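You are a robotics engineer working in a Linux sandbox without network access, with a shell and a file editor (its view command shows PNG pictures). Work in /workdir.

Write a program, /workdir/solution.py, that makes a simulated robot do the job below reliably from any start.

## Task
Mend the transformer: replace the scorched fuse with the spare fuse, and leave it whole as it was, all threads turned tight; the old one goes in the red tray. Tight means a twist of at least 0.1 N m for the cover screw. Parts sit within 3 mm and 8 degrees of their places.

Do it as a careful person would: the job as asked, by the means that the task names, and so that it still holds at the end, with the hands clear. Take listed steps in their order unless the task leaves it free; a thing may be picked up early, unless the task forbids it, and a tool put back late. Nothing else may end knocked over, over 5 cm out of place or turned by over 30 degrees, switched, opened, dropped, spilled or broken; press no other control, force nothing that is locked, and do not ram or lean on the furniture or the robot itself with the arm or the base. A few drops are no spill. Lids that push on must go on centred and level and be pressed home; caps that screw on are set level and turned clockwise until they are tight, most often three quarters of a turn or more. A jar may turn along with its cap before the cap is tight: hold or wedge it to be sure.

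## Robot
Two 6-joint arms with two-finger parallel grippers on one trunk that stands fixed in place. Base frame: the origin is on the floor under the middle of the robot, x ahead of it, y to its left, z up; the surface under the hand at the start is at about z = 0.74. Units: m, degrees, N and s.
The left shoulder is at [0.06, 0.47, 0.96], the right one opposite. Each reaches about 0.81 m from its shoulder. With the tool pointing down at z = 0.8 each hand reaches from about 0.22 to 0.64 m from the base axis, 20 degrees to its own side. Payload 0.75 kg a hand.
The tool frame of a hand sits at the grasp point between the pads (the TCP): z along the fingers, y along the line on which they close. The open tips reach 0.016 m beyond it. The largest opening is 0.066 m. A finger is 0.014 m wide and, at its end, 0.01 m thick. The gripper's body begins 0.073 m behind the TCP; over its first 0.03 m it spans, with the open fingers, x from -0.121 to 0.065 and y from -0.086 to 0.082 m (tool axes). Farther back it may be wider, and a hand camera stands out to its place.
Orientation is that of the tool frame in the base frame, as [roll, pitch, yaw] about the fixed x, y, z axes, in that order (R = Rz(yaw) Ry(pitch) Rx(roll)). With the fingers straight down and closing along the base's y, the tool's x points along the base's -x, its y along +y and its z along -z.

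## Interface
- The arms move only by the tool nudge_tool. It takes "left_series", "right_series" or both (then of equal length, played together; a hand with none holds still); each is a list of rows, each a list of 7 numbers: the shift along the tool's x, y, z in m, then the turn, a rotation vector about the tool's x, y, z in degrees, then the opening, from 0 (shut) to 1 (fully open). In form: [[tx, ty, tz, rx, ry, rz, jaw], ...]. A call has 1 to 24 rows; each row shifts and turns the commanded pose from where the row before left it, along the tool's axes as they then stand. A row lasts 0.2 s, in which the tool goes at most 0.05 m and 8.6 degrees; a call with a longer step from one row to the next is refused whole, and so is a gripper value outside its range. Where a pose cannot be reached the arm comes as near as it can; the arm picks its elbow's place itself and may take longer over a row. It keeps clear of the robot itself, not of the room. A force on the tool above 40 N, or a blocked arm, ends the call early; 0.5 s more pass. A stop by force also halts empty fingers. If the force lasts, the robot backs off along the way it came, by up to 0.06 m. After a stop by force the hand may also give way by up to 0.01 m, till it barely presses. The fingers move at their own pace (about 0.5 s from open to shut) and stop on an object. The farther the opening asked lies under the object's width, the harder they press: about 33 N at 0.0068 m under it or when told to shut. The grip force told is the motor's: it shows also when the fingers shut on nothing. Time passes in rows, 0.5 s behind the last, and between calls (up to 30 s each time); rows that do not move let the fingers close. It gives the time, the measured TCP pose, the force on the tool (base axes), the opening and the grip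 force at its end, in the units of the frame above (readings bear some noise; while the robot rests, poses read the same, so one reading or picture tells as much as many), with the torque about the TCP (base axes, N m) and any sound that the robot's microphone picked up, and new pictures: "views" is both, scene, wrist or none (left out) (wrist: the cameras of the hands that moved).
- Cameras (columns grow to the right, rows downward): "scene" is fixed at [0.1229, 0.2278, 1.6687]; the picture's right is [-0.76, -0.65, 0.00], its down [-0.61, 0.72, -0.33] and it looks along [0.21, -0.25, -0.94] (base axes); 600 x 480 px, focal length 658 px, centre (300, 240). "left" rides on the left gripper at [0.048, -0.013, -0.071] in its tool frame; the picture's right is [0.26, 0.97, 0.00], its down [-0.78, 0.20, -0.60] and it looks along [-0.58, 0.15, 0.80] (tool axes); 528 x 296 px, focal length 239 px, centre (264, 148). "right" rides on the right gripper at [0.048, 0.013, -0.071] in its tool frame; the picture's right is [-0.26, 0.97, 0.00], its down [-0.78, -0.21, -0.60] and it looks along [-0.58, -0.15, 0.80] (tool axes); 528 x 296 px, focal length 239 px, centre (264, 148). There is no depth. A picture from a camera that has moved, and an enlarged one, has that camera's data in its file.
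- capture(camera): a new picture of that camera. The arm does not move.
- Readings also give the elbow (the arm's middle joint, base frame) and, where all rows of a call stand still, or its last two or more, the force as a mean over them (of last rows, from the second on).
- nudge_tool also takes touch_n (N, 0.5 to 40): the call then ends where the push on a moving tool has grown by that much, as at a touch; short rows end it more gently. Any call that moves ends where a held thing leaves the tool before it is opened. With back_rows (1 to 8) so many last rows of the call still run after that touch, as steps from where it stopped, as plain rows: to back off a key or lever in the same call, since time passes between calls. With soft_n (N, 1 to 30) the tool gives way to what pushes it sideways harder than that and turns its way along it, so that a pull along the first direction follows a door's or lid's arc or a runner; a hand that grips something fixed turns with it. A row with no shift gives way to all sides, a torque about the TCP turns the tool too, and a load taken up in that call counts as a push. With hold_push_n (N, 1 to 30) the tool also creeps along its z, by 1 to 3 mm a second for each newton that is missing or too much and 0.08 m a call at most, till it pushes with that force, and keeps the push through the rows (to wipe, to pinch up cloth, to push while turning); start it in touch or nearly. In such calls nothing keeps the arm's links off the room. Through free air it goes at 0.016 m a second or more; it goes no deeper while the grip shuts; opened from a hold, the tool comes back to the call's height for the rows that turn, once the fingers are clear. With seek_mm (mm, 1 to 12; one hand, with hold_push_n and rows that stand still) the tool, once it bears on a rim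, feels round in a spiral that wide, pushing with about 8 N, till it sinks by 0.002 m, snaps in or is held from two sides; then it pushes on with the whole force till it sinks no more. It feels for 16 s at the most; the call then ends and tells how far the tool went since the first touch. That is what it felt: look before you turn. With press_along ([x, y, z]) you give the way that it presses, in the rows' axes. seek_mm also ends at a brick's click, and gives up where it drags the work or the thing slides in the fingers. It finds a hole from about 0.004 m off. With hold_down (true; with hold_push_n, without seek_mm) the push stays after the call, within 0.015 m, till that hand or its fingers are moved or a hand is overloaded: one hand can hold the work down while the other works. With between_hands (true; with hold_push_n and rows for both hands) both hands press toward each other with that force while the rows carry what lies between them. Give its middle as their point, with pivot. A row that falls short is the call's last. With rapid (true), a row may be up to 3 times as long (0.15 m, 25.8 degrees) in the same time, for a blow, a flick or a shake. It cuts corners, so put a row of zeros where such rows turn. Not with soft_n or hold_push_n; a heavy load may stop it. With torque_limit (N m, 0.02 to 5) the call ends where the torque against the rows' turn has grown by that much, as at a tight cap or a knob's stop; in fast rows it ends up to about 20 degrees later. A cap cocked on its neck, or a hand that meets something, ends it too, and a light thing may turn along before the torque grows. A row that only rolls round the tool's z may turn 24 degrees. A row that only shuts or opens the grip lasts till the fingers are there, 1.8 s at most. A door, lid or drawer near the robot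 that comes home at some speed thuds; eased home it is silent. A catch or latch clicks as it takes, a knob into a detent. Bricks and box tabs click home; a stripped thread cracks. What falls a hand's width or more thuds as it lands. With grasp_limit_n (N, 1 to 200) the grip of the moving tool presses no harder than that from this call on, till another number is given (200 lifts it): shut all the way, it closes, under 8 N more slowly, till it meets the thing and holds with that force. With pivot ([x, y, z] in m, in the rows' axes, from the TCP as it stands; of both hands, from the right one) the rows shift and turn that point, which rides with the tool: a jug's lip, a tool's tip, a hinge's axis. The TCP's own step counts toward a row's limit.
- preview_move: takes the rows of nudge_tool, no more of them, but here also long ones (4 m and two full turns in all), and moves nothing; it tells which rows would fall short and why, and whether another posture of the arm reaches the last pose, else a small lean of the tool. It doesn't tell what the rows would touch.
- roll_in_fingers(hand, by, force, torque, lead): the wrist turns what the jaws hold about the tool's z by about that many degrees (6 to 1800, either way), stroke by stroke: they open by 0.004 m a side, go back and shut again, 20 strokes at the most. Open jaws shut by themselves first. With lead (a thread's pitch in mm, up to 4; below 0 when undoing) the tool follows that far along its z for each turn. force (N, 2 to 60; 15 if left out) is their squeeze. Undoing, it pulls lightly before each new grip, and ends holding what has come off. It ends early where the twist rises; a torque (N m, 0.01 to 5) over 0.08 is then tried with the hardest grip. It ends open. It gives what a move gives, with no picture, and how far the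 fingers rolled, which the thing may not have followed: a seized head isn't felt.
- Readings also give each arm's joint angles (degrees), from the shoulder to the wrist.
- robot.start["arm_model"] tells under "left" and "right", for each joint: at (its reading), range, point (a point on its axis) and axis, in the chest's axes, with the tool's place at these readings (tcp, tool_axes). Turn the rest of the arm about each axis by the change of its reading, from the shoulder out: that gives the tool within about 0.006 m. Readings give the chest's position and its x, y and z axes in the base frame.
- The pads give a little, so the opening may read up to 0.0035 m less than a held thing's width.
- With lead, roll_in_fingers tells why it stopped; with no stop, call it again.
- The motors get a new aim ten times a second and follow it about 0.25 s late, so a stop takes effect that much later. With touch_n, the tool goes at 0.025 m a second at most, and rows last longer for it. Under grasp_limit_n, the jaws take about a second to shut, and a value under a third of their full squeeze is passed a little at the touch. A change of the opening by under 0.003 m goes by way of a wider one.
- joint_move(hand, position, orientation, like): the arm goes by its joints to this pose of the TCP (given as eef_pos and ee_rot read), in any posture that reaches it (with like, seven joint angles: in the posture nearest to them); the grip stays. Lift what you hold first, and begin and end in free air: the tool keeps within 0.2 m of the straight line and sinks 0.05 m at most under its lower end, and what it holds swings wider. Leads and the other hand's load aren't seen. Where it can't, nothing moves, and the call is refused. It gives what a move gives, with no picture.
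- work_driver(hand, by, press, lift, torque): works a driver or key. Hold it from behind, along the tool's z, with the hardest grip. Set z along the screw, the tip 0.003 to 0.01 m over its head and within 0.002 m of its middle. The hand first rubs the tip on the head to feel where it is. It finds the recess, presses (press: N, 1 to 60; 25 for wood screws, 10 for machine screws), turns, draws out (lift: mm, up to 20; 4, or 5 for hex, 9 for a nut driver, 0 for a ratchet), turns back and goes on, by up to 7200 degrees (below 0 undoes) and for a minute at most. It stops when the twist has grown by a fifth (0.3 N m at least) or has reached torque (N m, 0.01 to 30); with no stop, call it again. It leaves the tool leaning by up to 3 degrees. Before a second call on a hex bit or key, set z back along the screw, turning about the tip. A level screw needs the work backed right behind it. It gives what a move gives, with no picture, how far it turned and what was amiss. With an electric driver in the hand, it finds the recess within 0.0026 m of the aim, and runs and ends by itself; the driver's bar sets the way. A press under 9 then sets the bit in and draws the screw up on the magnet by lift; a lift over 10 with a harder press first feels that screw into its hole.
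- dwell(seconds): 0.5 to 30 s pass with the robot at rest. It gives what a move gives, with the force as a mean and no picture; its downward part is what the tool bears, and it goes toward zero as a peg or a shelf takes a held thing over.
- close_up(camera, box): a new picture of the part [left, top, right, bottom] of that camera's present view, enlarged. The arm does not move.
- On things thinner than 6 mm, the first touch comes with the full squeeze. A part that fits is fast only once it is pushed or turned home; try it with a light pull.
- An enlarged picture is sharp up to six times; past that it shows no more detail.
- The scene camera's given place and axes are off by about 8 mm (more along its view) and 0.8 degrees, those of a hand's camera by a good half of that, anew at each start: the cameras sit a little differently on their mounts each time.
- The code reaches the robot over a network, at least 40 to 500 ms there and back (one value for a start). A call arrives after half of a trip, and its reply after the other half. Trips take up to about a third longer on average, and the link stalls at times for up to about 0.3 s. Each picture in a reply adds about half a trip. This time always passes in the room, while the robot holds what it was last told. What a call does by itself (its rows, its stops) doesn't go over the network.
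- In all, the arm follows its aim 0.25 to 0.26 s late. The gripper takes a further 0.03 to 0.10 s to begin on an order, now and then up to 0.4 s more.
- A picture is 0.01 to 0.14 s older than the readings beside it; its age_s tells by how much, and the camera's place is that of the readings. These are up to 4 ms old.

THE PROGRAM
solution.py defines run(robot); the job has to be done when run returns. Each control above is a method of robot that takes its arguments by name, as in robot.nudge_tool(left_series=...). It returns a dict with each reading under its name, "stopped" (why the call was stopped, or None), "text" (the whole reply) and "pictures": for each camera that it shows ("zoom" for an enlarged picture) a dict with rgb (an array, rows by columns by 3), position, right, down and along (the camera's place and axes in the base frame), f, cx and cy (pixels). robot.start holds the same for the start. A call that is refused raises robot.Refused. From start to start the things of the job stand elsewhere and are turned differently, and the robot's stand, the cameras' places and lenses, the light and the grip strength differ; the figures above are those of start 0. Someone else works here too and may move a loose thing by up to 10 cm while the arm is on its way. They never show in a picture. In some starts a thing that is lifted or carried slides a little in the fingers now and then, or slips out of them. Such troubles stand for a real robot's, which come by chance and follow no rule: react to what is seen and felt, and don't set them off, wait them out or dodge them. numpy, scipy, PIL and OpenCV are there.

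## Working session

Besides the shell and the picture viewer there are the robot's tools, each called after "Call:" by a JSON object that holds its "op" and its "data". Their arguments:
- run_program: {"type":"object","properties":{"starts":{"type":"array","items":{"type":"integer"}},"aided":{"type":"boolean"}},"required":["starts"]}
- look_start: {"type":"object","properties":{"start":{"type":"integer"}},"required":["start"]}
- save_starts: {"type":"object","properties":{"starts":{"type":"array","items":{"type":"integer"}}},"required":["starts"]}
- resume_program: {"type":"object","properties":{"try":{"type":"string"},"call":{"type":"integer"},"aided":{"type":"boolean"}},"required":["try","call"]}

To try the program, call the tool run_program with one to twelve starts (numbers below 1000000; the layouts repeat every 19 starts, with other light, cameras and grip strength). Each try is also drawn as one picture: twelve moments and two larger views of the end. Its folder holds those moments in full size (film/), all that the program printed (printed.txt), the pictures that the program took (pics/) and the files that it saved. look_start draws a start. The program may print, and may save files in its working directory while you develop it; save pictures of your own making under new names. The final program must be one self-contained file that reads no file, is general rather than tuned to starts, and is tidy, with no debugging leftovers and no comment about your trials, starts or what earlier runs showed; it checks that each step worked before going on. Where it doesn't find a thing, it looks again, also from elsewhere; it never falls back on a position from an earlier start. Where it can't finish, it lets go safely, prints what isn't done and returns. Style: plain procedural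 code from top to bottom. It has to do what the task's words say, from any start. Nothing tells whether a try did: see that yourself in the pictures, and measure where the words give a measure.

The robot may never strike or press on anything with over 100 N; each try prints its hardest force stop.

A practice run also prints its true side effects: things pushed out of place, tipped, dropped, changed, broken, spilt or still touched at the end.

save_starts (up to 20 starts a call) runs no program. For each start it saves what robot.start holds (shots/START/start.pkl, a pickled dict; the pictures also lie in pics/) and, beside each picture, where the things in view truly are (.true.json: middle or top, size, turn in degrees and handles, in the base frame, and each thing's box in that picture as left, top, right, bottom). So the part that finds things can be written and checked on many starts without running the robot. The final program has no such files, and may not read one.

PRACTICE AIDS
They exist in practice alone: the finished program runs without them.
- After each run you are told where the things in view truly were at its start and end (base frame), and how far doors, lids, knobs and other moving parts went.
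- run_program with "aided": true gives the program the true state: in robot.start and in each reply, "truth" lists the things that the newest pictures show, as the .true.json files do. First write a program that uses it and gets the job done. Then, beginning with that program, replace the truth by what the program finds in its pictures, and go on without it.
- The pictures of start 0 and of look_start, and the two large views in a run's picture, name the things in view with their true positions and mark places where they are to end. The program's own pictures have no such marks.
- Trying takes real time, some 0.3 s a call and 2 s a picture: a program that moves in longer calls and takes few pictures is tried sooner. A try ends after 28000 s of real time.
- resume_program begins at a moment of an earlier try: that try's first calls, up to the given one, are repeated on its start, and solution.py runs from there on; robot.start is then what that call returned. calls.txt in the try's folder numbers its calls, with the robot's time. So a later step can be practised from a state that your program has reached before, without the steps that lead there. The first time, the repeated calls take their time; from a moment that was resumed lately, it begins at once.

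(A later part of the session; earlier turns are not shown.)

View /workdir/tmp/v.png

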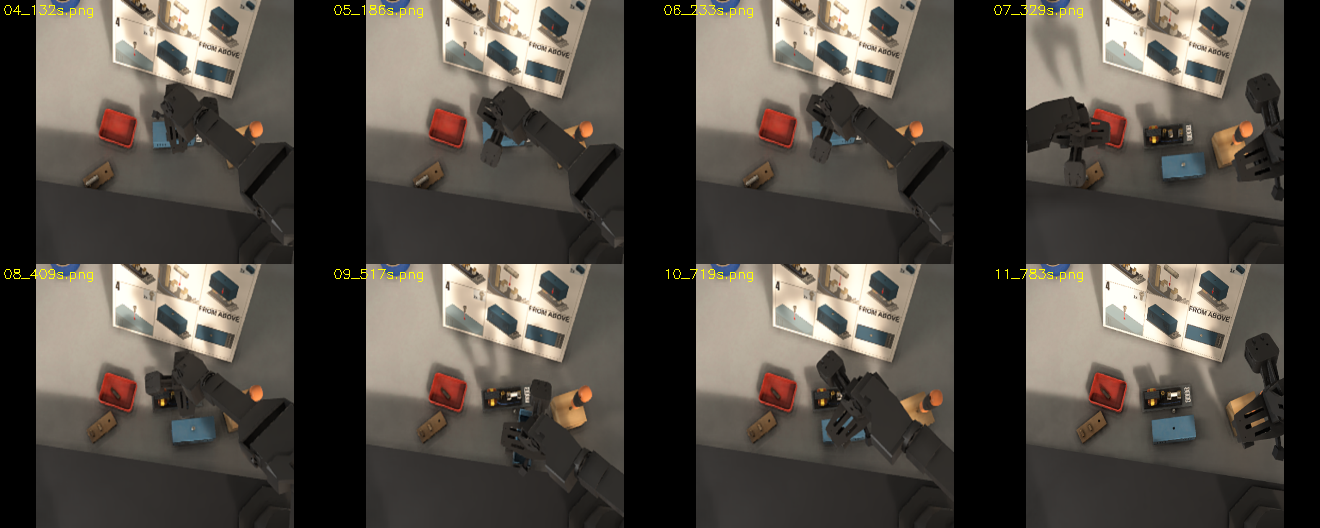

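```bash
cd /workdir; wc -l src/*; cat src/77_stray*
```

```text
    86 src/10_geom.py
    67 src/20_models.py
   225 src/30_vision.py
    95 src/40_detect.py
   233 src/50_arm.py
   290 src/60_plan.py
   179 src/65_look.py
   174 src/70_screw.py
   268 src/75_cover.py
   238 src/77_stray.py
   338 src/80_fuse.py
   111 src/90_run.py
  2304 total
# ---------------------------------------------------------------- a screw that has fallen out of the cover

# Its pose is a level frame on the surface under its head, with x away from the shaft.
LYING, SLANT = 76, 38  # degrees: its axis from the vertical when on its side, and the hand's lean to take it so
RESTING = {LYING: 5.8 * MM, 0: 14 * MM, 180: 2 * MM}  # the height of the head's middle for each tilt it may rest at


def on_cover(point):
    return point[2] > S["place"]["cover"][2, 3] - 0.028


def bare(view, point):
    """Where the view shows the surface of the point: the cover's top, or the table with nothing on it."""
    mask = np.zeros_like(view["hidden"])
    if on_cover(point):
        fill_hull(mask, project(view, at(S["place"]["cover"], corners(-62, 62, -24, 24, 0, 8) * MM)))
        return (mask > 0) & (view["hidden"] == 0)
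    for name, X in S["place"].items():
        for x0, x1, half, top in BOXES[name]:
            fill_hull(mask, project(view, at(level(X[:2, 3], TABLE, heading(X)), corners(x0, x1, -half, half, 0, top))))
    return (mask | view["hidden"]) == 0


def without_hole(view):
    """The view with the cover's dark hole painted over."""
    near = shape_mask(view, S["place"]["cover"], [dict(points=prism(6.5, 0, 0) * MM)]) > 0
    light = view["traits"][..., 1]
    if not near.any():
        return view
    dark = near & (light < 0.6 * np.percentile(light[near], 70))
    hole = cv2.dilate(dark.astype(np.uint8), np.ones((7, 7), np.uint8))
    picture = dict(view, rgb=cv2.inpaint(np.ascontiguousarray(view["rgb"], np.uint8), hole, 3, cv2.INPAINT_TELEA))
    return dict(make_view(picture, view["camera"]), hidden=view["hidden"], tool=view["tool"])


def match_screw(view, detail, centre, floor, scale):
    """Try the screw's outline round a pixel, in every way that it may rest: sharp edges, smooth ground outside
    and fine detail all over the inside. scale: pixels to a millimetre. Returns the score, the tilt and the pose."""
    grid = np.arange(-4.4, 4.5, 0.4) * scale
    offsets, best = np.array([(u, v) for u in grid for v in grid]), (-9.0,)
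    for tilt, yaw in [(0, 0), (180, 0)] + [(LYING, yaw) for yaw in range(0, 360, 10)]:
        model, middle = placed(SCREW, turn(y=tilt)), at(turn(y=tilt), [0, 0, -4 * MM])
        for z in floor + RESTING[tilt] + np.array([-0.03, 0, 0.03]) * view["f"] / scale * MM:
            X = shift(*ground(view, centre, z + middle[2])) @ turn(z=yaw) @ shift(*-middle)
            points, normals, _ = contours(view, X, model, scale, everywhere=True)
            uv, near, far = project(view, at(X, points)) + offsets[:, None], max(1, 0.35 * scale), 1.8 * scale
            edge = contrast(*(sample(view["traits"], uv + d * normals) for d in (-near, near)), np.zeros(2))
            inside, outside = (sample(detail, uv + d * normals) for d in (-far, far))
            score = (np.minimum(edge / 0.12, 1) + 0.15 * inside - 1.2 * outside).mean(1)
            if score.max() > best[0]:
                head = ground(view, project(view, X[:3, 3]) + offsets[score.argmax()], z)
                best = (score.max(), tilt, level(head, z, yaw), model)
    score, tilt, X, model = best
    core = cv2.erode(shape_mask(view, X, model), np.ones((int(2 * scale) + 1,) * 2, np.uint8)) > 0
    return score * (core.any() and np.percentile(detail[core], 25) > 0.3), tilt, X @ shift(z=-RESTING[tilt])


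def spot_screw(view, point, radius):
    """The best match for the screw among the patches of fine detail near a point of its surface."""
    view = without_hole(view) if on_cover(point) else view
    scale = view["f"] / at(inv(view["camera"]), point)[2] * MM

    def blur(image, mm):
        return cv2.GaussianBlur(image, (0, 0), max(0.7, mm * scale))

    light = np.log(blur(view["rgb"].astype(np.float32).mean(2), 0.18) + 25)
    detail = blur(np.minimum(abs(light - blur(light, 0.6)) / 0.05, 1) * ~colour_mask(view, "red"), 0.4)
    pixel = np.dstack(np.indices(detail.shape)[::-1])
    patch = blur(detail, 3.5) - 1.3 * blur(detail, 9)
    patch *= bare(view, point) & (norm(pixel - project(view, point), axis=2) < radius / MM * scale)
    matches = [(0.0, 0, None)]
    while patch.max() > 0.08 and len(matches) < 4:
        centre = pixel.reshape(-1, 2)[patch.argmax()]
        patch *= norm(pixel - centre, axis=2) > 12 * scale
        matches.append(match_screw(view, detail, centre, point[2], scale))
    best = max(matches, key=lambda match: match[0])  #D
    say("spot", best[0], best[1], best[2] if best[2] is None else (best[2][:3, 3] * 1e3, round(heading(best[2]))), tr("screw"))  #D
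    if best[2] is not None: note(model=placed(SCREW, shift(z=RESTING[best[1]]) @ turn(y=best[1])), X=best[2], point=point, radius=radius, place=dict(S["place"]))  #D
    return max(matches, key=lambda match: match[0])


def screw_grip(pitch=0):
    """The fingertips across the head, just above the surface."""
    return shift(z=RESTING[LYING]) @ DOWN @ turn(y=-pitch) @ shift(-3.5 * MM, 0, -(10.7 + 0.07 * abs(pitch)) * MM)


def ease_at_screw(hand, T):
    return ease_leaning(hand, T, ["cover"] * int(on_cover(T[:3, 3])))


def eye_screw(hand, point):
    """A close look at the screw near a point of its surface."""
    if on_cover(point):
        point = np.r_[point[:2], pinpoint(hand, "cover", COVER, 0.03, square_up=True)[2, 3]]
    return spot_screw(close_view(hand, point, 0.06), point, 0.025)


def find_screw(hand):
    """Look over the cover's top, then over the table round the cover and the base. Returns the tilt and the pose."""
    cover, base = (S["place"][name][:3, 3] for name in ("cover", "base"))
    far = free_spots(hand)[2] + 0.02
    grid = np.array([(x, y, cover[2] - 55 * MM) for x in np.arange(0.23, far + 0.06, 0.06)
                     for y in np.arange(-0.6, 0.6, 0.08)])
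    away = np.minimum(norm((grid - cover)[:, :2], axis=1), norm((grid - base)[:, :2], axis=1))
    for point in [cover, *grid[np.argsort(away)[:(away < 0.2).sum()]]]:
        pose = past_trunk(viewpoint(hand, np.minimum(point, [far, 1, 1])), point)
        if ease(hand, pose) > -0.02:
            travel(hand, pose, OPEN)
            if on_cover(point):
                point = pinpoint(hand, "cover", COVER, 0.03)[:3, 3]
            score, _, X = spot_screw(close_view(hand, point, 0.11), point, 0.07)
            if score > 0.35:
                pose = max((shift(*X[:3, 3] + [0, 0, 0.065]) @ turn(z=yaw) @ screw_grip() for yaw in range(0, 360, 30)),
                           key=lambda T: ease_at_screw(hand, T))
                if ease_at_screw(hand, pose) > 0:
                    travel(hand, pose, OPEN)
                    score, tilt, X = eye_screw(hand, X[:3, 3])
                    if score > 0.35:
                        return tilt, X
    S["strewn"].append(cover[:2])  # it may be under the cover
    take_cover(hand)
    park_cover(hand)
    raise Failed("cannot find the cover screw")


def shut_on_screw(hand, least):
    play(hand, [(STILL, 0.3), (STILL, 0.2), (STILL, SHUT)])
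    say("shut", st(hand))  #D
    rise_by(hand, 0.03)
    if not least < width(hand) < 17 * MM:
        raise Failed("the fingers missed the cover screw")


def bring_screw_to_cover(hand, tilt, X):
    """Bring the screw just above the cover, facing the way in which the hand can best take it at a slant.
    One that stands is tipped over on the way."""
    lean_before, lean_after = (0, 0) if tilt == LYING else (-15, SLANT + 4)
    yaws = (0, 180) if tilt == LYING else range(0, 360, 30)
    yaw = max(yaws, key=lambda a: min(0.012, ease_at_screw(hand, X @ turn(z=a) @ screw_grip(lean_before))) - 1e-5 * a)
    grip = turn(z=yaw) @ screw_grip(lean_before)
    say("relay screw", tilt, yaw, ease_at_screw(hand, X @ grip))  #D
    if ease_at_screw(hand, X @ grip) < -0.012:
        raise Failed("the cover screw is out of reach")
    travel(hand, shift(z=0.04) @ X @ grip, AJAR, ignore=["cover"] * int(on_cover(X[:3, 3])))
    for height in (0.02, 0.004):
        score, _, Y = eye_screw(hand, X[:3, 3])
        X = level(Y[:2, 3], Y[2, 3], heading(X)) if score > 0.3 else X
        settle(hand, shift(z=height) @ X @ grip, 2 * MM)
    bear_down(hand, 5)
    play(hand, [(inv(tool(hand)) @ shift(z=2 * MM) @ tool(hand), AJAR)])
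    shut_on_screw(hand, 2 * MM)
    grip = turn(z=yaw * (tilt == LYING)) @ screw_grip(lean_after)
    cover = S["place"]["cover"]
    spot = max((shift(x) @ turn(z=a) for x in (-0.025, 0.025) for a in range(0, 360, 15)), key=lambda P: min(
        ease_at_screw(hand, cover @ P @ grip) + 0.02, ease_at_screw(hand, cover @ P @ screw_grip(SLANT))))
    travel(hand, shift(z=0.04) @ cover @ spot @ grip)
    settle(hand, shift(z=0.012) @ pinpoint(hand, "cover", COVER, 0.04) @ spot @ grip, 2 * MM)


def take_screw(hand, X):
    """Pick the screw off the cover with the hand leaning back over its head; returns its pose in the tool's frame."""
    spot, grip = inv(S["place"]["cover"]) @ X, screw_grip(SLANT)
    spot[2, 3] = 0.0
    travel(hand, shift(z=0.035) @ X @ grip, AJAR)
    for height in (0.016, 0.005, 0.0):
        X = pinpoint(hand, "cover", COVER, 0.04 if height > 0.01 else 0.005, square_up=True) @ spot
        settle(hand, shift(z=height) @ X @ grip)
        say("slant", height, off(X @ grip, tool(hand)), st(hand))  #D
    close_view(hand, X[:3, 3], 0.04); note(model=placed(SCREW, shift(z=RESTING[LYING]) @ turn(y=LYING)), X=X)  #D
    head = at(inv(tool(hand)) @ X, [0, 0, RESTING[LYING]])
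    shut_on_screw(hand, 7.5 * MM)
    return shift(head[0], 0, head[2]) @ turn(y=SLANT - LYING) @ DOWN


def put_screw_in(hand, held):
    """Lean the hand the other way, so that the screw stands upright, and feel its tip into the cover's hole."""
    def aim(height):
        return S["place"]["cover"] @ shift(z=RESTING[0] + height) @ turn(z=yaw) @ inv(held)

    def tip():
        return at(inv(S["place"]["cover"]) @ tool(hand) @ held, [0, 0, -RESTING[0]])

    yaw = max(range(0, 360, 15),
              key=lambda a: ease_at_screw(hand, S["place"]["cover"] @ turn(z=a) @ shift(z=0.006) @ inv(held)))
    say("insert", yaw, ease_at_screw(hand, aim(0)), wrist_roll(hand, aim(0)))  #D
    travel(hand, aim(0.03))
    pinpoint(hand, "cover", COVER, 0.04, square_up=True)
    for feel in ({}, dict(seek_mm=4), dict(seek_mm=4)):
        settle(hand, aim(6 * MM))
        cover = pinpoint(hand, "cover", COVER, 0.005, square_up=True)
        offset = find_head(hand, cover, tip()[2] + 12 * MM, True)[2] - tip()[:2]
        held[:3, 3] += tool(hand)[:3, :3].T @ cover[:3, :2] @ offset
        sink(hand, aim(2 * MM), 0.6 * MM)
        say("over hole", offset * 1e3, tip() * 1e3, st(hand), tr("screw", "cover"))  #D
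        bear_down(hand, 8, **feel)
        say([l[:200] for l in S["now"]["text"].split("\n") if "touch" in l or "felt" in l])  #D
        pinpoint(hand, "cover", COVER, 0.015)
        say("sought", tip() * 1e3, st(hand), tr("screw", "cover"))  #D
        if tip()[2] < -2 * MM:
            return


def set_screw_down(hand):
    if S["jaw"][hand] == SHUT and width(hand) > 2 * MM:
        bear_down(hand, 15)
    play(hand, [(STILL, max(S["jaw"][hand], opening)) for opening in (0.2, NARROW, AJAR)])
    rise_by(hand, 0.04)


def forget_lean(hand, zero, cover):
    """What a leaning hand measures holds for that posture only: go back to what was measured upright."""
    S["zero"][hand], S["place"]["cover"] = zero.copy(), cover
    S["skew"][hand] = jacobian(hand) @ zero


def restore_screw(hand):
    """See to it that the screw hangs in the parked cover."""
    for _ in range(6):
        approach(hand, "cover", cover_grip(hand))
        if not screw_astray(hand, 0.0):
            return
        tilt, X = find_screw(hand)
        zero, cover = S["zero"][hand].copy(), S["place"]["cover"]
        try:
            if tilt == LYING and on_cover(X[:3, 3]) and ease_at_screw(hand, X @ screw_grip(SLANT)) > 0.003:
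                held = take_screw(hand, X)
                say("zero", np.degrees(zero), np.degrees(S["zero"][hand]), off(cover, S["place"]["cover"]))  #D
                forget_lean(hand, zero, cover)
                put_screw_in(hand, held)
                say("zero", np.degrees(zero), np.degrees(S["zero"][hand]), off(cover, S["place"]["cover"]))  #D
            else:
                bring_screw_to_cover(hand, tilt, X)
        finally:
            set_screw_down(hand)
            forget_lean(hand, zero, cover)
    raise Failed("the cover screw does not go back in its hole")
```

```bash
cd /workdir; cat src/90_run*; cat src/75_cover*
```

```text
# ---------------------------------------------------------------- the job

def begin(robot):
    start = robot.start
    S.clear()
    S.update(robot=robot, now=start, model=start["arm_model"], sounds=[], place={}, mount={}, load={}, ground={})
    S.update(rise=0.0, misses=0, snapped=False, trunk=np.array([0.15, 0.814]), drawn={}, strewn=[])
    S["lens"] = {hand: {key: start["pictures"][hand][key] for key in ("f", "cx", "cy")} for hand in HANDS}
    S["jaw"] = {hand: OPEN for hand in HANDS}
    for key in ("slack", "zero", "skew"):
        S[key] = {hand: np.zeros(6) for hand in HANDS}
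    S["where"] = {"cover": "base", "scorched": "clips", "spare": "rest"}
    S["home"], S["origin"] = dict(S["where"]), {}
    S["at work"], S["screw in doubt"] = set(HANDS), False


def working_hand():
    """Of the hands that reach the transformer with ease, the one nearer to the spare."""
    reach = {hand: stretch(hand, S["place"]["cover"] @ DOWN) for hand in HANDS}
    able = [hand for hand in HANDS if reach[hand] < 0.535] or [min(HANDS, key=reach.get)]
    return min(able, key=lambda hand: stretch(hand, S["place"]["spare"] @ DOWN))


def find_things(_):
    for hand in HANDS:
        if stretch(hand, tool(hand)) > 0.59:
            fold_arm(hand)
        move(hand, within_reach(hand, raised(tool(hand), 1.05)))
    survey(["cover", "tray", "rest", "stand"])
    S["hand"] = working_hand()
    say("hand", S["hand"])  #D


def note_loss(hand):
    """A thing has slipped out of the fingers: back to where it was taken from, or onto what lay under it."""
    name, held = S["load"].pop(hand)
    X = tool(hand) @ held
    if name == "cover":
        S["where"][name], S["screw in doubt"] = "fallen", True
    elif norm(X[:2, 3] - S["place"][name][:2, 3]) < 0.015:
        S["where"][name] = S["origin"][name]
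        return
    else:
        S["where"][name] = "table"
    S["place"][name] = level(X[:2, 3], THINGS[name]["z"], heading(X))


def regroup():
    """After a mishap: put down what is still held and lift the hands clear."""
    for hand in sorted(S["at work"] | set(S["load"])):
        if hand in S["load"] and not gripping(hand):
            note_loss(hand)
        if hand not in S["load"]:
            set_jaws(hand, max(S["jaw"][hand], AJAR))
        rise_by(hand, 0.045)
        if hand in S["load"] and S["load"][hand][0] == "cover":
            park_cover(hand)
        elif hand in S["load"]:
            lay_fuse(hand, relay_place(hand, hand, 0, S["load"][hand][0])[1])


def attempt(step):
    """Try a step a few times; True once it has passed its checks."""
    for count in range(6):
        try:
            if count:
                regroup()
            if count == 3:  # the wrists' errors may have been misjudged: measure them afresh
                S["zero"] = {hand: np.zeros(6) for hand in HANDS}
            step(S.get("hand"))
            return True
        except (Failed, S["robot"].Refused) as trouble:
            print(f"{step.__name__}: {trouble}")
            say("TROUBLE", step.__name__, trouble, tr("cover", "base", "screw", "spare", "scorched", "tray"))  #D
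    return False


def let_go():
    """Lower whatever is still held until it bears, and open the fingers."""
    for hand in list(S["load"]):
        move(hand, shift(z=TABLE + TIPS - tool(hand)[2, 3]) @ tool(hand), step=0.005, touch_n=15)
        set_jaws(hand, OPEN)
        del S["load"][hand]
        rise_by(hand, 0.06)


def withdraw():
    for action in (regroup, let_go, clear_hands):
        try:
            action()
        except (Failed, S["robot"].Refused) as trouble:
            print(f"{action.__name__}: {trouble}")


STEPS = [(find_things, "find the things"),
         (open_transformer, "undo the screw and take the cover off"),
         (bin_old_fuse, "put the scorched fuse in the tray"),
         (fit_spare, "fit the spare fuse"),
         (close_transformer, "put the cover back"),
         (tighten_screw, "tighten the cover screw"),
         (turn_back, "leave the transformer facing as it did")]


def run(robot):
    begin(robot)
    for i, (step, _) in enumerate(STEPS):
        mark(step.__name__)  #D
        if not attempt(step):
            print("Not done: " + "; ".join(words for _, words in STEPS[i:]))
            break
    withdraw()
# ---------------------------------------------------------------- the cover

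CLAMP = 0.66  # the full squeeze on the cover, yet too wide to catch the screw should the cover slip


def rise_by(hand, height, opening=None):
    """Straight up, as far as the arm allows."""
    move(hand, within_reach(hand, shift(z=height) @ tool(hand), 0.594), opening, step=0.015)


def gripping(hand):
    least, most = (48, 58) if S["load"][hand][0] == "cover" else (7, 13)
    return least * MM < width(hand) < most * MM


def check_grip(hand):
    if not gripping(hand):
        raise Failed(f"the {S['load'][hand][0]} slipped out of the fingers")


def take_load(hand, name, X):
    """Note that the fingers have shut on the thing at the pose X; they square it and centre it."""
    held = inv(tool(hand)) @ X
    x, y = unit(held[:3, 0] * [1, 0, 1]), [0, np.sign(held[1, 1]), 0]
    S["load"][hand] = (name, frame(np.c_[x, y, np.cross(x, y)], held[:3, 3] * [1, 0, 1]))
    S["origin"][name], S["where"][name] = S["where"][name], "hand"


def cover_in_hand(hand):
    """The cover's pose in the tool's frame, looked up anew in case it has slid or swung."""
    check_grip(hand)
    view, guess = hand_view(hand), tool(hand) @ S["load"][hand][1]
    spread = [0.3 * MM, 0.5 * MM, 3 * MM, 1, 5, 1.5]
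    X, share = fit([view], COVER, guess, spread)
    if share < 0.7:
        X, share = max((fit([view], COVER, guess @ shift(z=-slide * MM) @ turn(y=swing), spread)
                        for slide in (-4, 0, 4, 8, 12) for swing in range(-24, 25, 6)), key=lambda f: f[1])
    say("cover in hand", share, off(guess, X), st(hand), tr("cover")); note(model=COVER, X=X)  #D
    if share > 0.5:
        S["load"][hand] = ("cover", inv(tool(hand)) @ X)
    return S["load"][hand][1]


def cover_grip(hand):
    """The grip that suits both the cover where it is and its place on the base."""
    return max((COVER_GRIP, turn(z=180) @ COVER_GRIP),
               key=lambda G: min(ease(hand, S["place"][name] @ G, ["cover", "base"]) for name in ("cover", "base")))


def grip_cover(hand):
    """Shut the fingers across the cover's middle; returns its pose."""
    approach(hand, "cover", cover_grip(hand))
    grip = cover_grip(hand)
    travel(hand, S["place"]["cover"] @ shift(z=0.05) @ grip, OPEN)
    X = pinpoint(hand, "cover", COVER, 0.012, square_up=S["where"]["cover"] != "fallen")
    settle(hand, X @ shift(z=0.028) @ grip, 1.5 * MM)
    X = pinpoint(hand, "cover", COVER, 0.004)
    move(hand, X @ shift(z=2 * MM) @ grip, step=0.012)
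    sink(hand, X @ grip, 1.5 * MM, 3)
    X = pinpoint(hand, "cover", COVER, 0.004)
    play(hand, [(STILL, 0.85), (STILL, CLAMP)])
    return X


def take_cover(hand):
    take_load(hand, "cover", grip_cover(hand))
    S.setdefault("seat height", (tool(hand) @ cover_in_hand(hand))[2, 3])
    for height in (0.03, 0.037) if S["origin"]["cover"] == "base" else (0.018,):
        rise_by(hand, height)
        check_grip(hand)
    cover_in_hand(hand)


def cover_offset(hand, X):
    """Where the middle of the held cover is, seen from the pose X."""
    check_grip(hand)
    say("offset", off(X, tool(hand) @ S["load"][hand][1]), st(hand))  #D
    return (inv(X) @ tool(hand) @ S["load"][hand][1])[:3, 3]


def carry_cover(hand, X):
    """Carry the cover over the pose X and lower it most of the way. It is kept low, as a long fall would topple it."""
    held = S["load"][hand][1]
    skim(hand, X @ shift(z=0.022) @ inv(held), at(held, COVER_RIM), ["cover"])
    held = cover_in_hand(hand)
    height = np.clip(cover_offset(hand, X)[2], 0.02, 0.064)
    settle(hand, X @ shift(z=height) @ inv(held), 1.5 * MM)
    for z in [z for z in (0.045, 0.03, 0.018) if z < height]:
        stopped = move(hand, X @ shift(z=z) @ inv(held), step=0.005, touch_n=20)
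        held = cover_in_hand(hand)
        if lean(tool(hand) @ held) > 4 or (stopped and cover_offset(hand, X)[2] > z + 5 * MM):
            raise Failed("the cover meets something on its way down")


def press_cover(hand, X):
    """Lower the cover until it bears; returns how high above the pose X that is."""
    play(hand, [(STILL, CLAMP)] * 10, hold_push_n=4)
    play(hand, [(STILL, CLAMP)] * 4, hold_push_n=1)
    cover_in_hand(hand)
    return cover_offset(hand, X)[2]


def release_cover(hand, where):
    X = tool(hand) @ S["load"].pop(hand)[1]
    play(hand, [(STILL, 0.85), (STILL, OPEN)])
    S["where"]["cover"] = where
    remember("cover", level(X[:2, 3], X[2, 3], heading(X)))
    rise_by(hand, 0.045)
    pinpoint(hand, "cover", COVER, 0.012)
    say("released", tr("cover", "base", "screw"))  #D


def park_cover(hand):
    """Stand the held cover on the table; if the base turns out to hang under it, take both back."""
    spot = parking_place(hand, inv(S["load"][hand][1]))
    spot[2, 3] = S["seat height"] - 5 * MM
    carry_cover(hand, spot)
    if any(press_cover(hand, spot) < 7 * MM for _ in range(2)) or S["origin"]["cover"] != "base":
        return release_cover(hand, "fallen" if S["origin"]["cover"] == "fallen" else "table")
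    rise_by(hand, 0.05)
    carry_cover(hand, S["place"]["base"])
    press_cover(hand, S["place"]["base"])
    release_cover(hand, "base")
    S["rise"] = THREAD - 2 * MM
    raise Failed("the cover cannot be put down")


def cover_upright(hand):
    """Whether the face that is up has the hole, or the screw, in its middle."""
    approach(hand, "cover", cover_grip(hand))
    travel(hand, within_reach(hand, S["place"]["cover"] @ shift(z=0.05) @ cover_grip(hand) @ shift(x=0.02)), OPEN)
    X = pinpoint(hand, "cover", COVER, 0.012)
    view = close_view(hand, X[:3, 3], 0.04)
    grid = np.mgrid[-14:14.5:0.5, -14:14.5:0.5, 0:1].reshape(3, -1).T * MM
    shade = np.log(sample(view["colour"], project(view, at(X, grid))) + 0.1)
    odd = norm(shade - np.median(shade, 0), axis=1) > 0.5
    say("upright", odd[norm(grid, axis=1) < 7 * MM].mean(), odd[norm(grid, axis=1) > 11 * MM].mean(), tr("cover", "screw")); note(model=COVER, X=X)  #D
    return odd[norm(grid, axis=1) < 7 * MM].mean() > 0.08 + odd[norm(grid, axis=1) > 11 * MM].mean()


def roll_cover(hand):
    """Lean the cover sideways on its edge; the open hand, drawing away level, tips it onto its next face."""
    take_cover(hand)
    spot = rolling_place(hand, inv(S["load"][hand][1]))
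    spot[2, 3] = S["seat height"] - 5 * MM
    S["strewn"] += [S["place"]["cover"][:2, 3], spot[:2, 3]]
    carry_cover(hand, spot)
    leaned = spot @ ROLLED @ inv(S["load"][hand][1])
    go_by(hand, [], shift(z=0.02) @ leaned)
    move(hand, shift(z=4 * MM) @ leaned, step=0.005, touch_n=20)
    say("leaning", gap(leaned, tool(hand)) * K, reading(hand, "joint angles"), S["now"]["text"].count("body"), tr("cover"))  #D
    bear_down(hand, 5)
    check_grip(hand)
    hand_view(hand); say("borne", gap(leaned, tool(hand)) * K, st(hand), tr("cover"))  #D
    del S["load"][hand]
    S["place"]["cover"], S["where"]["cover"] = spot @ shift(y=55 * MM), "fallen"
    T = tool(hand)
    play(hand, [(inv(T) @ shift(*spot[:3, 1] * y * MM) @ T, OPEN) for y in range(4, 65, 4)])
    hand_view(hand); say("rolled", gap(T, tool(hand)) * K, tr("cover"))  #D
    rise_by(hand, 0.06)


def recover_cover(hand):
    """See how a fallen cover lies and stand it upright. Unless it is back on the base, take it to a free place."""
    for _ in range(6):
        if not cover_upright(hand):
            roll_cover(hand)
        elif norm(S["place"]["cover"][:2, 3] - S["place"]["base"][:2, 3]) < 0.018:
            S["where"]["cover"] = "base"
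            return
        else:
            S["where"]["cover"] = "table"
            take_cover(hand)
            return park_cover(hand)
    raise Failed("the cover does not come upright")


def open_transformer(hand):
    """Undo the screw, lift the cover with the loose screw in it, and stand it on the table."""
    if S["where"]["cover"] == "fallen":
        recover_cover(hand)
    if S["where"]["cover"] == "base":
        if S["rise"] < THREAD:
            loosen_screw(hand)
        take_cover(hand)
        park_cover(hand)


def hover(hand, X):
    """Hold the cover over the pose X, with the tip of the hanging screw just clear of the post."""
    for _ in range(8):
        x, y, z = cover_offset(hand, X)
        goal = X @ shift(z=np.clip(z - 0.5 * MM, 11 * MM, max(12 * MM, z - 3 * MM))) @ inv(S["load"][hand][1])
        if z < 9.8 * MM:
            creep(hand, shift(z=16 * MM - z) @ tool(hand), step=1.5 * MM)
        elif np.hypot(x, y) > 0.7 * MM or z > 13.5 * MM or lean(inv(goal) @ tool(hand)) > 1.5:
            creep(hand, goal, step=1 * MM)
        else:
            break


def screw_in_hand(hand, rise):
    """How far the screw's head lies from the middle of the held cover, if taken to stand this high."""
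    return find_head(hand, tool(hand) @ S["load"][hand][1], rise, rise > 0)[2]


def seat_cover(hand, X):
    """Lower the cover so that it slides over the base and the screw's tip drops into the post. If the cover
    hangs on an edge, or the tip lands beside the bore and the screw leans, raise it for another go."""
    for nudge in ((0, 0), (0, 0), (0, 1), (0, -1), (1, 0), (-1, 0)):
        aim = X @ shift(*np.array(nudge) * MM)
        if cover_offset(hand, X)[2] < 9.8 * MM:
            creep(hand, shift(z=17 * MM - cover_offset(hand, X)[2]) @ tool(hand), step=1.5 * MM)
        hanging = screw_in_hand(hand, 0.0)
        say("hanging", hanging * 1e3)  #D
        hover(hand, aim @ shift(*-hanging))
        for _ in range(2):
            if cover_offset(hand, X)[2] > 4.8 * MM:
                creep(hand, aim @ shift(z=3.5 * MM) @ inv(S["load"][hand][1]), step=1 * MM)
        if lean(tool(hand) @ cover_in_hand(hand)) > 2.2 or cover_offset(hand, X)[2] > 5.5 * MM:
            say("hung", tr("screw", "cover", "base"))  #D
            continue
        leaning = screw_in_hand(hand, THREAD - cover_offset(hand, X)[2])
        say("peck", leaning * 1e3, tr("screw", "cover", "base"))  #D
        if norm(leaning) < 3 * MM and abs(press_cover(hand, X)) < 2.5 * MM:
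            leaning = screw_in_hand(hand, THREAD)
            say("down", leaning * 1e3, tr("screw", "cover", "base"))  #D
            if norm(leaning) < 3 * MM:
                return
    raise Failed("the cover does not go down over the base with its screw in the post")


def close_transformer(hand):
    """Put the cover back. The base is measured from the posture in which the hand will set the cover on it."""
    open_transformer(hand)
    if S["screw in doubt"]:
        restore_screw(hand)
    S["screw in doubt"] = True  # should this go wrong
    find_base(hand)
    for height in (0.045, 0.018):
        travel(hand, S["place"]["base"] @ shift(z=height) @ cover_grip(hand), OPEN)
        X = pinpoint(hand, "base", BASE, 0.006, square_up=True)
    X, zero = level(X[:2, 3], S["seat height"], heading(X)), S["zero"][hand].copy()
    close_view(hand, X[:3, 3], 0.04); note(model=BASE, X=X)  #D
    say("seat", X[:3, 3] * 1e3, S["place"]["base"][2, 3] * 1e3, tr("base"))  #D
    take_cover(hand)
    S["zero"][hand] = zero
    carry_cover(hand, X)
    seat_cover(hand, X)
    release_cover(hand, "base")
    S["rise"] = THREAD


def turn_back(hand):
    """The loose transformer may have turned along with its screw: slide it round to face as it did."""
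    for _ in range(3):
        drift = wrap(2 * (S["facing"] - heading(S["place"]["cover"]))) / 2
        if abs(drift) < 15:
            return
        X = grip_cover(hand)
        play(hand, spin(-drift, CLAMP, 3), hold_push_n=2)
        set_jaws(hand, OPEN)
        rise_by(hand, 0.045)
        remember("cover", X @ turn(z=drift))
        inspect_screw(hand, 0.0)
    raise Failed("the transformer does not turn back")
```

```bash
cd /workdir; cat src/60_plan*; ls runs 2>/dev/null | tail -3; ls; cat dev/lg.sh
```

```text
# ---------------------------------------------------------------- keeping clear of things

# Boxes round each thing, in its own frame: x from, x to, half the width, height above the table
BOXES = {"base": [(-0.068, 0.096, 0.029, 0.06)],
         "cover": [(-0.066, 0.066, 0.027, 0.062)],
         "tray": [(-0.055, 0.055, 0.04, 0.024)],
         "rest": [(-0.028, 0.063, 0.02, 0.03)],
         "stand": [(-0.04, 0.04, 0.04, 0.066), (-0.022, 0.022, 0.022, 0.215)],
         "spare": [(-0.019, 0.019, 0.006, 0.011)],
         "scorched": [(-0.019, 0.019, 0.006, 0.011)]}
OUTLINE = np.array([(-121, -25), (-121, 25), (-30, 86), (30, 86), (65, 35), (65, -35), (30, -86), (-30, -86)]) * MM
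BODY = np.array([[*scale * (a + t * (b - a)), -z] for a, b in zip(OUTLINE, np.roll(OUTLINE, 1, 0))
                 for t in (0, 0.33, 0.67) for scale, z in ((0.6, 0.073), (1, 0.073), (1, 0.12), (1, 0.17))])
FINGERS = np.vstack([finger_tip(0.026, side, length) for side in (1, -1) for length in (30, 60)])
COVER_RIM = np.array([[x, y, -55] for x in np.linspace(-66, 66, 7) for y in (-27, 0, 27)]) * MM
NOTHING = np.zeros((0, 3))
# Balls round one side of the shut gripper that the robot keeps off its trunk (centre, radius); two ride on the finger
BALLS = np.array([[1, 5, 10, 34], [0, 6, -45, 54], [3, 42, -102, 70], [-118, 10, -115, 31], [55, 0, -92, 37]]) * MM


def room(points, ignore=()):
    """The least distance from the points to the things on the table."""
    least = 1.0
    for name, X in S["place"].items():
        if name not in ignore:
            x, y, z = at(inv(level(X[:2, 3], TABLE, heading(X))), points).T
            for x0, x1, half, top in BOXES[name]:
                out = np.c_[np.maximum(x0 - x, x - x1), abs(y) - half, z - top]
                least = min(least, (norm(out.clip(0), axis=1) + out.max(1).clip(None, 0)).min())
    return least


def footprint(name):
    """Points round a thing, at the height of the table."""
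    X = S["place"][name]
    outline = [[x, y, 0] for x0, x1, half, _ in BOXES[name] for x in np.linspace(x0, x1, 5) for y in (half, -half)]
    return at(level(X[:2, 3], TABLE, heading(X)), outline)


def trunk_room(hand, T, opening=AJAR):
    """How far the gripper stays from where the robot would stop it at the front or the top of its trunk."""
    balls = BALLS + np.outer([1, 1, 0, 0, 0], [0, 0.033 * opening, 0, 0])
    balls = np.r_[balls, balls * [1, -1, 1, 1]]
    out = at(advanced(T, -S["skew"][hand]), balls[:, :3])[:, [0, 2]] - S["trunk"]
    return (norm(out.clip(0), axis=1) - balls[:, 3]).min()


def shortfall(hand, name, grips, ignore):
    """How far to draw a thing away from the trunk so that the hand has room at these (pose, opening) pairs."""
    distance, most = 0.0, 0.035 - S["drawn"].get(name, 0.0)
    while (distance < most and min(trunk_room(hand, shift(distance) @ T, opening) for T, opening in grips) < 0.012
           and room(footprint(name) + [distance, 0, 0], ignore) > 0.006):
        distance += 1 * MM
    say("shortfall", name, distance, S["place"][name][0, 3], S["skew"][hand][:3] * 1e3)  #D
    return distance


def elbow(hand, T):
    wrist, root = at(T, [0, 0, -0.2]), shoulder(hand)
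    along = unit(wrist - root)
    bend = np.sqrt(max(0.0, 0.306 ** 2 - (stretch(hand, T) / 2) ** 2))
    return (wrist + root) / 2 + bend * unit([0, 0, 1] - along[2] * along)


def arm_points(hand, T, load=NOTHING):
    """Points on the gripper, on its load and under the forearm."""
    forearm = np.linspace(at(T, [0, 0, -0.2]), elbow(hand, T), 8) - [0, 0, 0.04]
    return np.r_[at(T, np.r_[BODY, FINGERS, load]), forearm]


def ease(hand, T, ignore=()):
    """The hand's room at a pose, less a toll for a stretched arm and a wound-up wrist; below 0 it is no use."""
    reach, roll = stretch(hand, T), abs(wrist_roll(hand, T))
    if reach > 0.592 or roll > 150:
        return -reach - roll / 1000
    space = min(room(arm_points(hand, T), ignore), trunk_room(hand, T), 0.04)
    return space - 0.4 * max(0.0, reach - 0.555) - roll * 3e-5


def ease_leaning(hand, T, ignore):
    """As ease, with a toll for a wrist that is nearly straight or bent far."""
    bend = np.degrees(np.arccos(unit(at(T, [0, 0, -0.2]) - elbow(hand, T)) @ T[:3, 2]))
    toll = 2e-3 * max(0.0, abs(bend - 70) - 40) + 1e-3 * max(0.0, abs(wrist_roll(hand, T)) - 125)
    return ease(hand, T, ignore) - toll


def best_grip(hand, name, grip, ignore=()):
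    """The grip (the tool's pose in the thing's frame) or its half-turned twin, whichever comes easier."""
    return max((grip, turn(z=180) @ grip), key=lambda G: ease(hand, S["place"][name] @ G, (name, *ignore)))


def fuse_grip(pitch=0):
    """Fingers across the fuse's middle; a pitch leans the wrist back along the fuse for more reach."""
    return DOWN @ turn(y=-pitch) @ shift(-pitch * 0.22 * MM, 0, -11.5 * MM)


COVER_GRIP = shift(z=-3 * MM) @ DOWN
ROLLED = shift(0, 27 * MM, -55 * MM) @ turn(x=-48) @ shift(0, -27 * MM, 55 * MM)  # the cover, leaned on its edge


def free_spots(hand):
    """Points in the hand's reach on the strip of table that the things stand on, and the strip's limits."""
    xs = np.concatenate([footprint(name)[:, 0] for name in ("base", "tray", "rest")])
    near, far = np.clip(min(xs), 0.21, 0.31), max(xs)
    grid = np.array([(x, y) for x in np.arange(max(near + 0.02, 0.26), far - 0.02, 0.01)
                     for y in np.arange(-0.5, 0.5, 0.015)])
    reach = norm(grid - shoulder(hand)[:2], axis=1)
    return grid[(reach > 0.25) & (reach < 0.59)], near, far


def detour(xy):
    """A toll for a spot that is far from the base or behind the screwdriver."""
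    base, stand = (S["place"][name][:2, 3] for name in ("base", "stand"))
    return 0.05 * norm(xy - base) + 0.15 * max(0.0, 0.15 - norm(np.linspace(base, xy, 8) - stand, axis=1).min())


def parking_place(hand, grip):
    """Where to stand the cover: with room round it, close to the base, not where its screw may have fallen,
    and out of the way of the fuses and of the rest, should that have to be drawn away from the trunk."""
    spots, near, far = free_spots(hand)
    tray, options = S["place"]["tray"][:2, 3], []
    drawn = [max(0.0, 0.26 - S["place"]["rest"][0, 3]) * (S["where"]["spare"] == "rest"), 0, 0]
    for xy in spots:
        if room(np.array([[*xy, TABLE]]), ["cover"]) < 0.035:
            continue
        strewn = max([0.0] + [0.13 - norm(xy - point) for point in S["strewn"]])
        for swing in range(-90, 91, 15):
            X = level(xy, TABLE + 55 * MM, heading(S["place"]["cover"]) + swing)
            rim = at(X, COVER_RIM)
            if near - 0.005 < rim[:, 0].min() and rim[:, 0].max() < far + 0.01:
                toll = detour(xy) + 0.06 * max(0.0, 0.25 - norm(xy - tray)) + 3e-5 * abs(swing) + 0.3 * strewn
                space = min(room(rim, ["cover"]), room(rim - drawn, set(S["place"]) - {"rest"}), 0.045)
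                options.append((space - toll, toll, X))
    options.sort(key=lambda option: -option[0])
    rated = [(min(score, ease(hand, X @ grip, ["cover"]) + 0.005 - toll), X) for score, toll, X in options[:1000]]
    if not rated:
        raise Failed("there is no room to put the cover down")
    say("parking", max(r[0] for r in rated), len(options))  #D
    return max(rated, key=lambda option: option[0])[1]


def rolling_place(hand, grip):
    """Where the held cover can be rolled over sideways, with room for it to land and for the leaning hand."""
    spots, near, far = free_spots(hand)

    def rating(X):
        body = at(X @ ROLLED @ grip, BODY)
        swept = np.r_[at(X, COVER_RIM), at(X @ shift(y=0.06), COVER_RIM), body[body[:, 2] < TABLE + 0.05]]
        inside = min(swept[:, 0].min() - near + 0.04, far + 0.04 - swept[:, 0].max(), 0.55 - abs(swept[:, 1]).max())
        space = min(inside, room(swept, ["cover"]), ease(hand, X @ grip, ["cover"]))
        toll = detour(X[:2, 3]) + 1e-3 * max(0.0, abs(wrist_roll(hand, X @ grip)) - 70)
        return min(space, ease_leaning(hand, X @ ROLLED @ grip, ["cover"])) - toll

    X = max((level(xy, TABLE + 55 * MM, yaw) for xy in spots[::3] for yaw in range(0, 360, 20)), key=rating)
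    say("rolling place", rating(X), X[:3, 3], heading(X), wrist_roll(hand, X @ grip))  #D
    if rating(X) < -0.025:
        raise Failed("there is no room to roll the cover over")
    return X


def relay_place(hand, other, pitch, name):
    """Where a fuse can lie for one hand to take it upright and the other at the pitch: (ease, pose)."""
    best = (-9.0, None)
    for xy in free_spots(hand)[0]:
        toll = detour(xy) + 0.5 * max(0.0, 0.055 - room(np.array([[*xy, TABLE]]), [name]))
        if 0.04 - toll > best[0] and norm(xy - shoulder(other)[:2]) < 0.7:
            for swing in (0, 30, -30):
                X = level(xy, TABLE + 5.3 * MM, bearing(other, xy) + 180 + swing)
                score = ease(other, X @ fuse_grip(pitch), [name])
                if score - toll > best[0]:
                    score = min(score, max(ease(hand, X @ turn(z=flip) @ fuse_grip(), [name]) for flip in (0, 180)))
                    best = max(best, (score - toll, X), key=lambda option: option[0])
    return best


def release_pose(hand, held):
    """The easiest pose from which a fuse, held so, drops well inside the tray: (ease, pose)."""
    tray, options = S["place"]["tray"], []
    for x, y in [(x, y) for x in (0, -0.022, 0.022) for y in (0, -0.01, 0.01)]:
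        point = at(tray, [x, y, 6 * MM])
        for roll in (0, -30, 30, -60, 60):
            for limit in (0.56, 0.575, 0.588):
                upright = level(point[:2], point[2], bearing(hand, point) + 180 - roll) @ DOWN
                T = within_reach(hand, upright, limit - 0.01) @ shift(*-held[:3, 3])
                options.append((ease(hand, T, ["tray", "scorched"]) - 0.3 * np.hypot(x, y) - 2e-4 * lean(T), T))
    return max(options, key=lambda option: option[0])


def viewpoint(hand, point):
    """A pose from which the hand's camera sees the point beyond the shut fingers."""
    yaw = bearing(hand, point) + 180
    poses = [level(point[:2], point[2], yaw - roll) @ DOWN @ turn(y=-pitch) @ shift(0.02, 0, -0.17)
             for pitch in range(0, 46, 5) for roll in (0, -30, 30, -60, 60)]
    return max(poses, key=lambda T: ease(hand, T) - 2e-4 * lean(T))


def past_trunk(T, point):
    """The pose, swung outward about a point on the table until the trunk does not hide that from the camera."""
    for angle in range(0, 41, 2):
        swung = shift(*point) @ turn(y=angle) @ shift(*-point) @ T
        if at(swung, [0.048, 0, -0.071])[0] + point[0] > 0.41:
            break
    return swung


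def raised(T, z):
    return shift(z=max(0.0, z - T[2, 3])) @ T


def crossing(hand, A, B):
    """Poses from A, over the hand, to B, with the wrist turning the way that its range allows."""
    roll = reading(hand, "joint angles")[6] * (1 if hand == "right" else -1)
    roll += wrap(wrist_roll(hand, A) - roll)
    swing = bearing(hand, B[:3, 3]) - bearing(hand, A[:3, 3]) + roll - wrist_roll(hand, B)
    first, last = (gap(level(T[:2, 3], T[2, 3], heading(T)) @ DOWN, T) for T in (A, B))
    poses = []
    for t in np.linspace(0, 1, int(max(norm(B[:3, 3] - A[:3, 3]) / 0.038, abs(swing) / 7.5)) + 2):
        p = A[:3, 3] + t * (B[:3, 3] - A[:3, 3])
        upright = level(p[:2], p[2], heading(A) + t * swing) @ DOWN
        poses.append(within_reach(hand, advanced(upright, first + t * (last - first)), 0.588))
    return poses


def clearance(hand, T, load, ignore):
    return min(room(arm_points(hand, T, load), ignore), trunk_room(hand, T, OPEN) + 0.015)


def go_by(hand, route, goal, opening=None):
    if move(hand, goal, opening, via=route):
        raise Failed(f"the {hand} arm was stopped on its way: {S['now']['stopped']}")


def skim(hand, goal, load, ignore):
    """Across to the goal at its own height, rising only where things are in the way, and ending over it if need be."""
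    stations = crossing(hand, shift(z=goal[2, 3] - tool(hand)[2, 3]) @ tool(hand), goal)
    poses = stations[:1] + [T for A, B in zip(stations, stations[1:]) for T in between(A, B, 0.013, 4)]
    lifts = [max(np.arange(0, 0.15, 0.005),
                 key=lambda z: min(clearance(hand, shift(z=z) @ T, load, ignore), 0.02) - 0.1 * z) for T in poses]
    route = [within_reach(hand, shift(z=max(lifts[max(0, i - 1):i + 2])) @ T, 0.59) for i, T in enumerate(poses)]
    say("skim", goal[:3, 3], (np.array(lifts) * 1e3).round().astype(int))  #D
    go_by(hand, route[:-1], route[-1])


def travel(hand, goal, opening=None, ignore=(), make_way=True):
    """Up, across and down to the goal, no higher than the things on the way make it needful.
    The other hand is first sent out of the way."""
    if S["at work"] - {hand} and make_way:
        stand_by(HANDS[hand == "left"])
    S["at work"].add(hand)
    routes = []
    for z in np.arange(0.80, 1.03, 0.02):
        route = crossing(hand, raised(tool(hand), z), raised(goal, z))
        space = min(clearance(hand, T, NOTHING, ignore) for T in route)
        routes.append((min(space, 0.025) - 0.03 * z, route))
        if space >= 0.025:
            break
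    route = max(routes, key=lambda option: option[0])[1]
    say("travel", hand, goal[:3, 3], "z", min(T[2, 3] for T in route), "room", max(r[0] for r in routes) + 0.024)  #D
    if norm(route[-1][:3, 3] - goal[:3, 3]) < MM:
        route = route[:-1]
    go_by(hand, route, within_reach(hand, goal, 0.594), opening)


def waiting_pose(hand):
    point = np.array([0.25, 0.36 if hand == "left" else -0.36])
    return level(point, 1.05, bearing(hand, point) + 180) @ DOWN


def fold_arm(hand):
    """An arm that is about straight does not follow its tool's steps: take it to its waiting place by its joints."""
    T = waiting_pose(hand)
    angles = Rotation.from_matrix(T[:3, :3]).as_euler("xyz", degrees=True)
    S["now"] = S["robot"].joint_move(hand=hand, position=T[:3, 3].tolist(), orientation=angles.tolist(),
                                     like=[30, -20, 0, 110, 0, 90, 0])
    say("folded", hand, reading(hand, "joint angles"), off(T, tool(hand)), S["now"]["stopped"])  #D


def stand_by(hand):
    if hand in S["at work"]:
        travel(hand, waiting_pose(hand), make_way=False)
        if norm(gap(tool(hand), waiting_pose(hand))[:3]) > 0.05:
            fold_arm(hand)
        S["at work"].remove(hand)


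def clear_hands():
    for hand in HANDS:
        stand_by(hand)


077_start229
077_start230
077_start233
dev
final.sh
mk.sh
pics
runs
shots
solution.py
src
start0
tmp
#!/bin/bash
# lg.sh run [grep pattern]
f=$(ls -d /workdir/runs/$1*/ | head -1)out.txt
grep -E "${2:-.}" $f | sed -E 's/ t0\]/]/g; s/ +/ /g; s/\[ /[/g; s/ \]/]/g; s/np.(float|int)64//g; s/STOPPED stopped in row/STOP/; s/; the commanded pose is now the measured one//; s/\(the readings are from after the stop\)//; s/([ \[-])0\./\1./g' | cut -c1-${3:-200}
```

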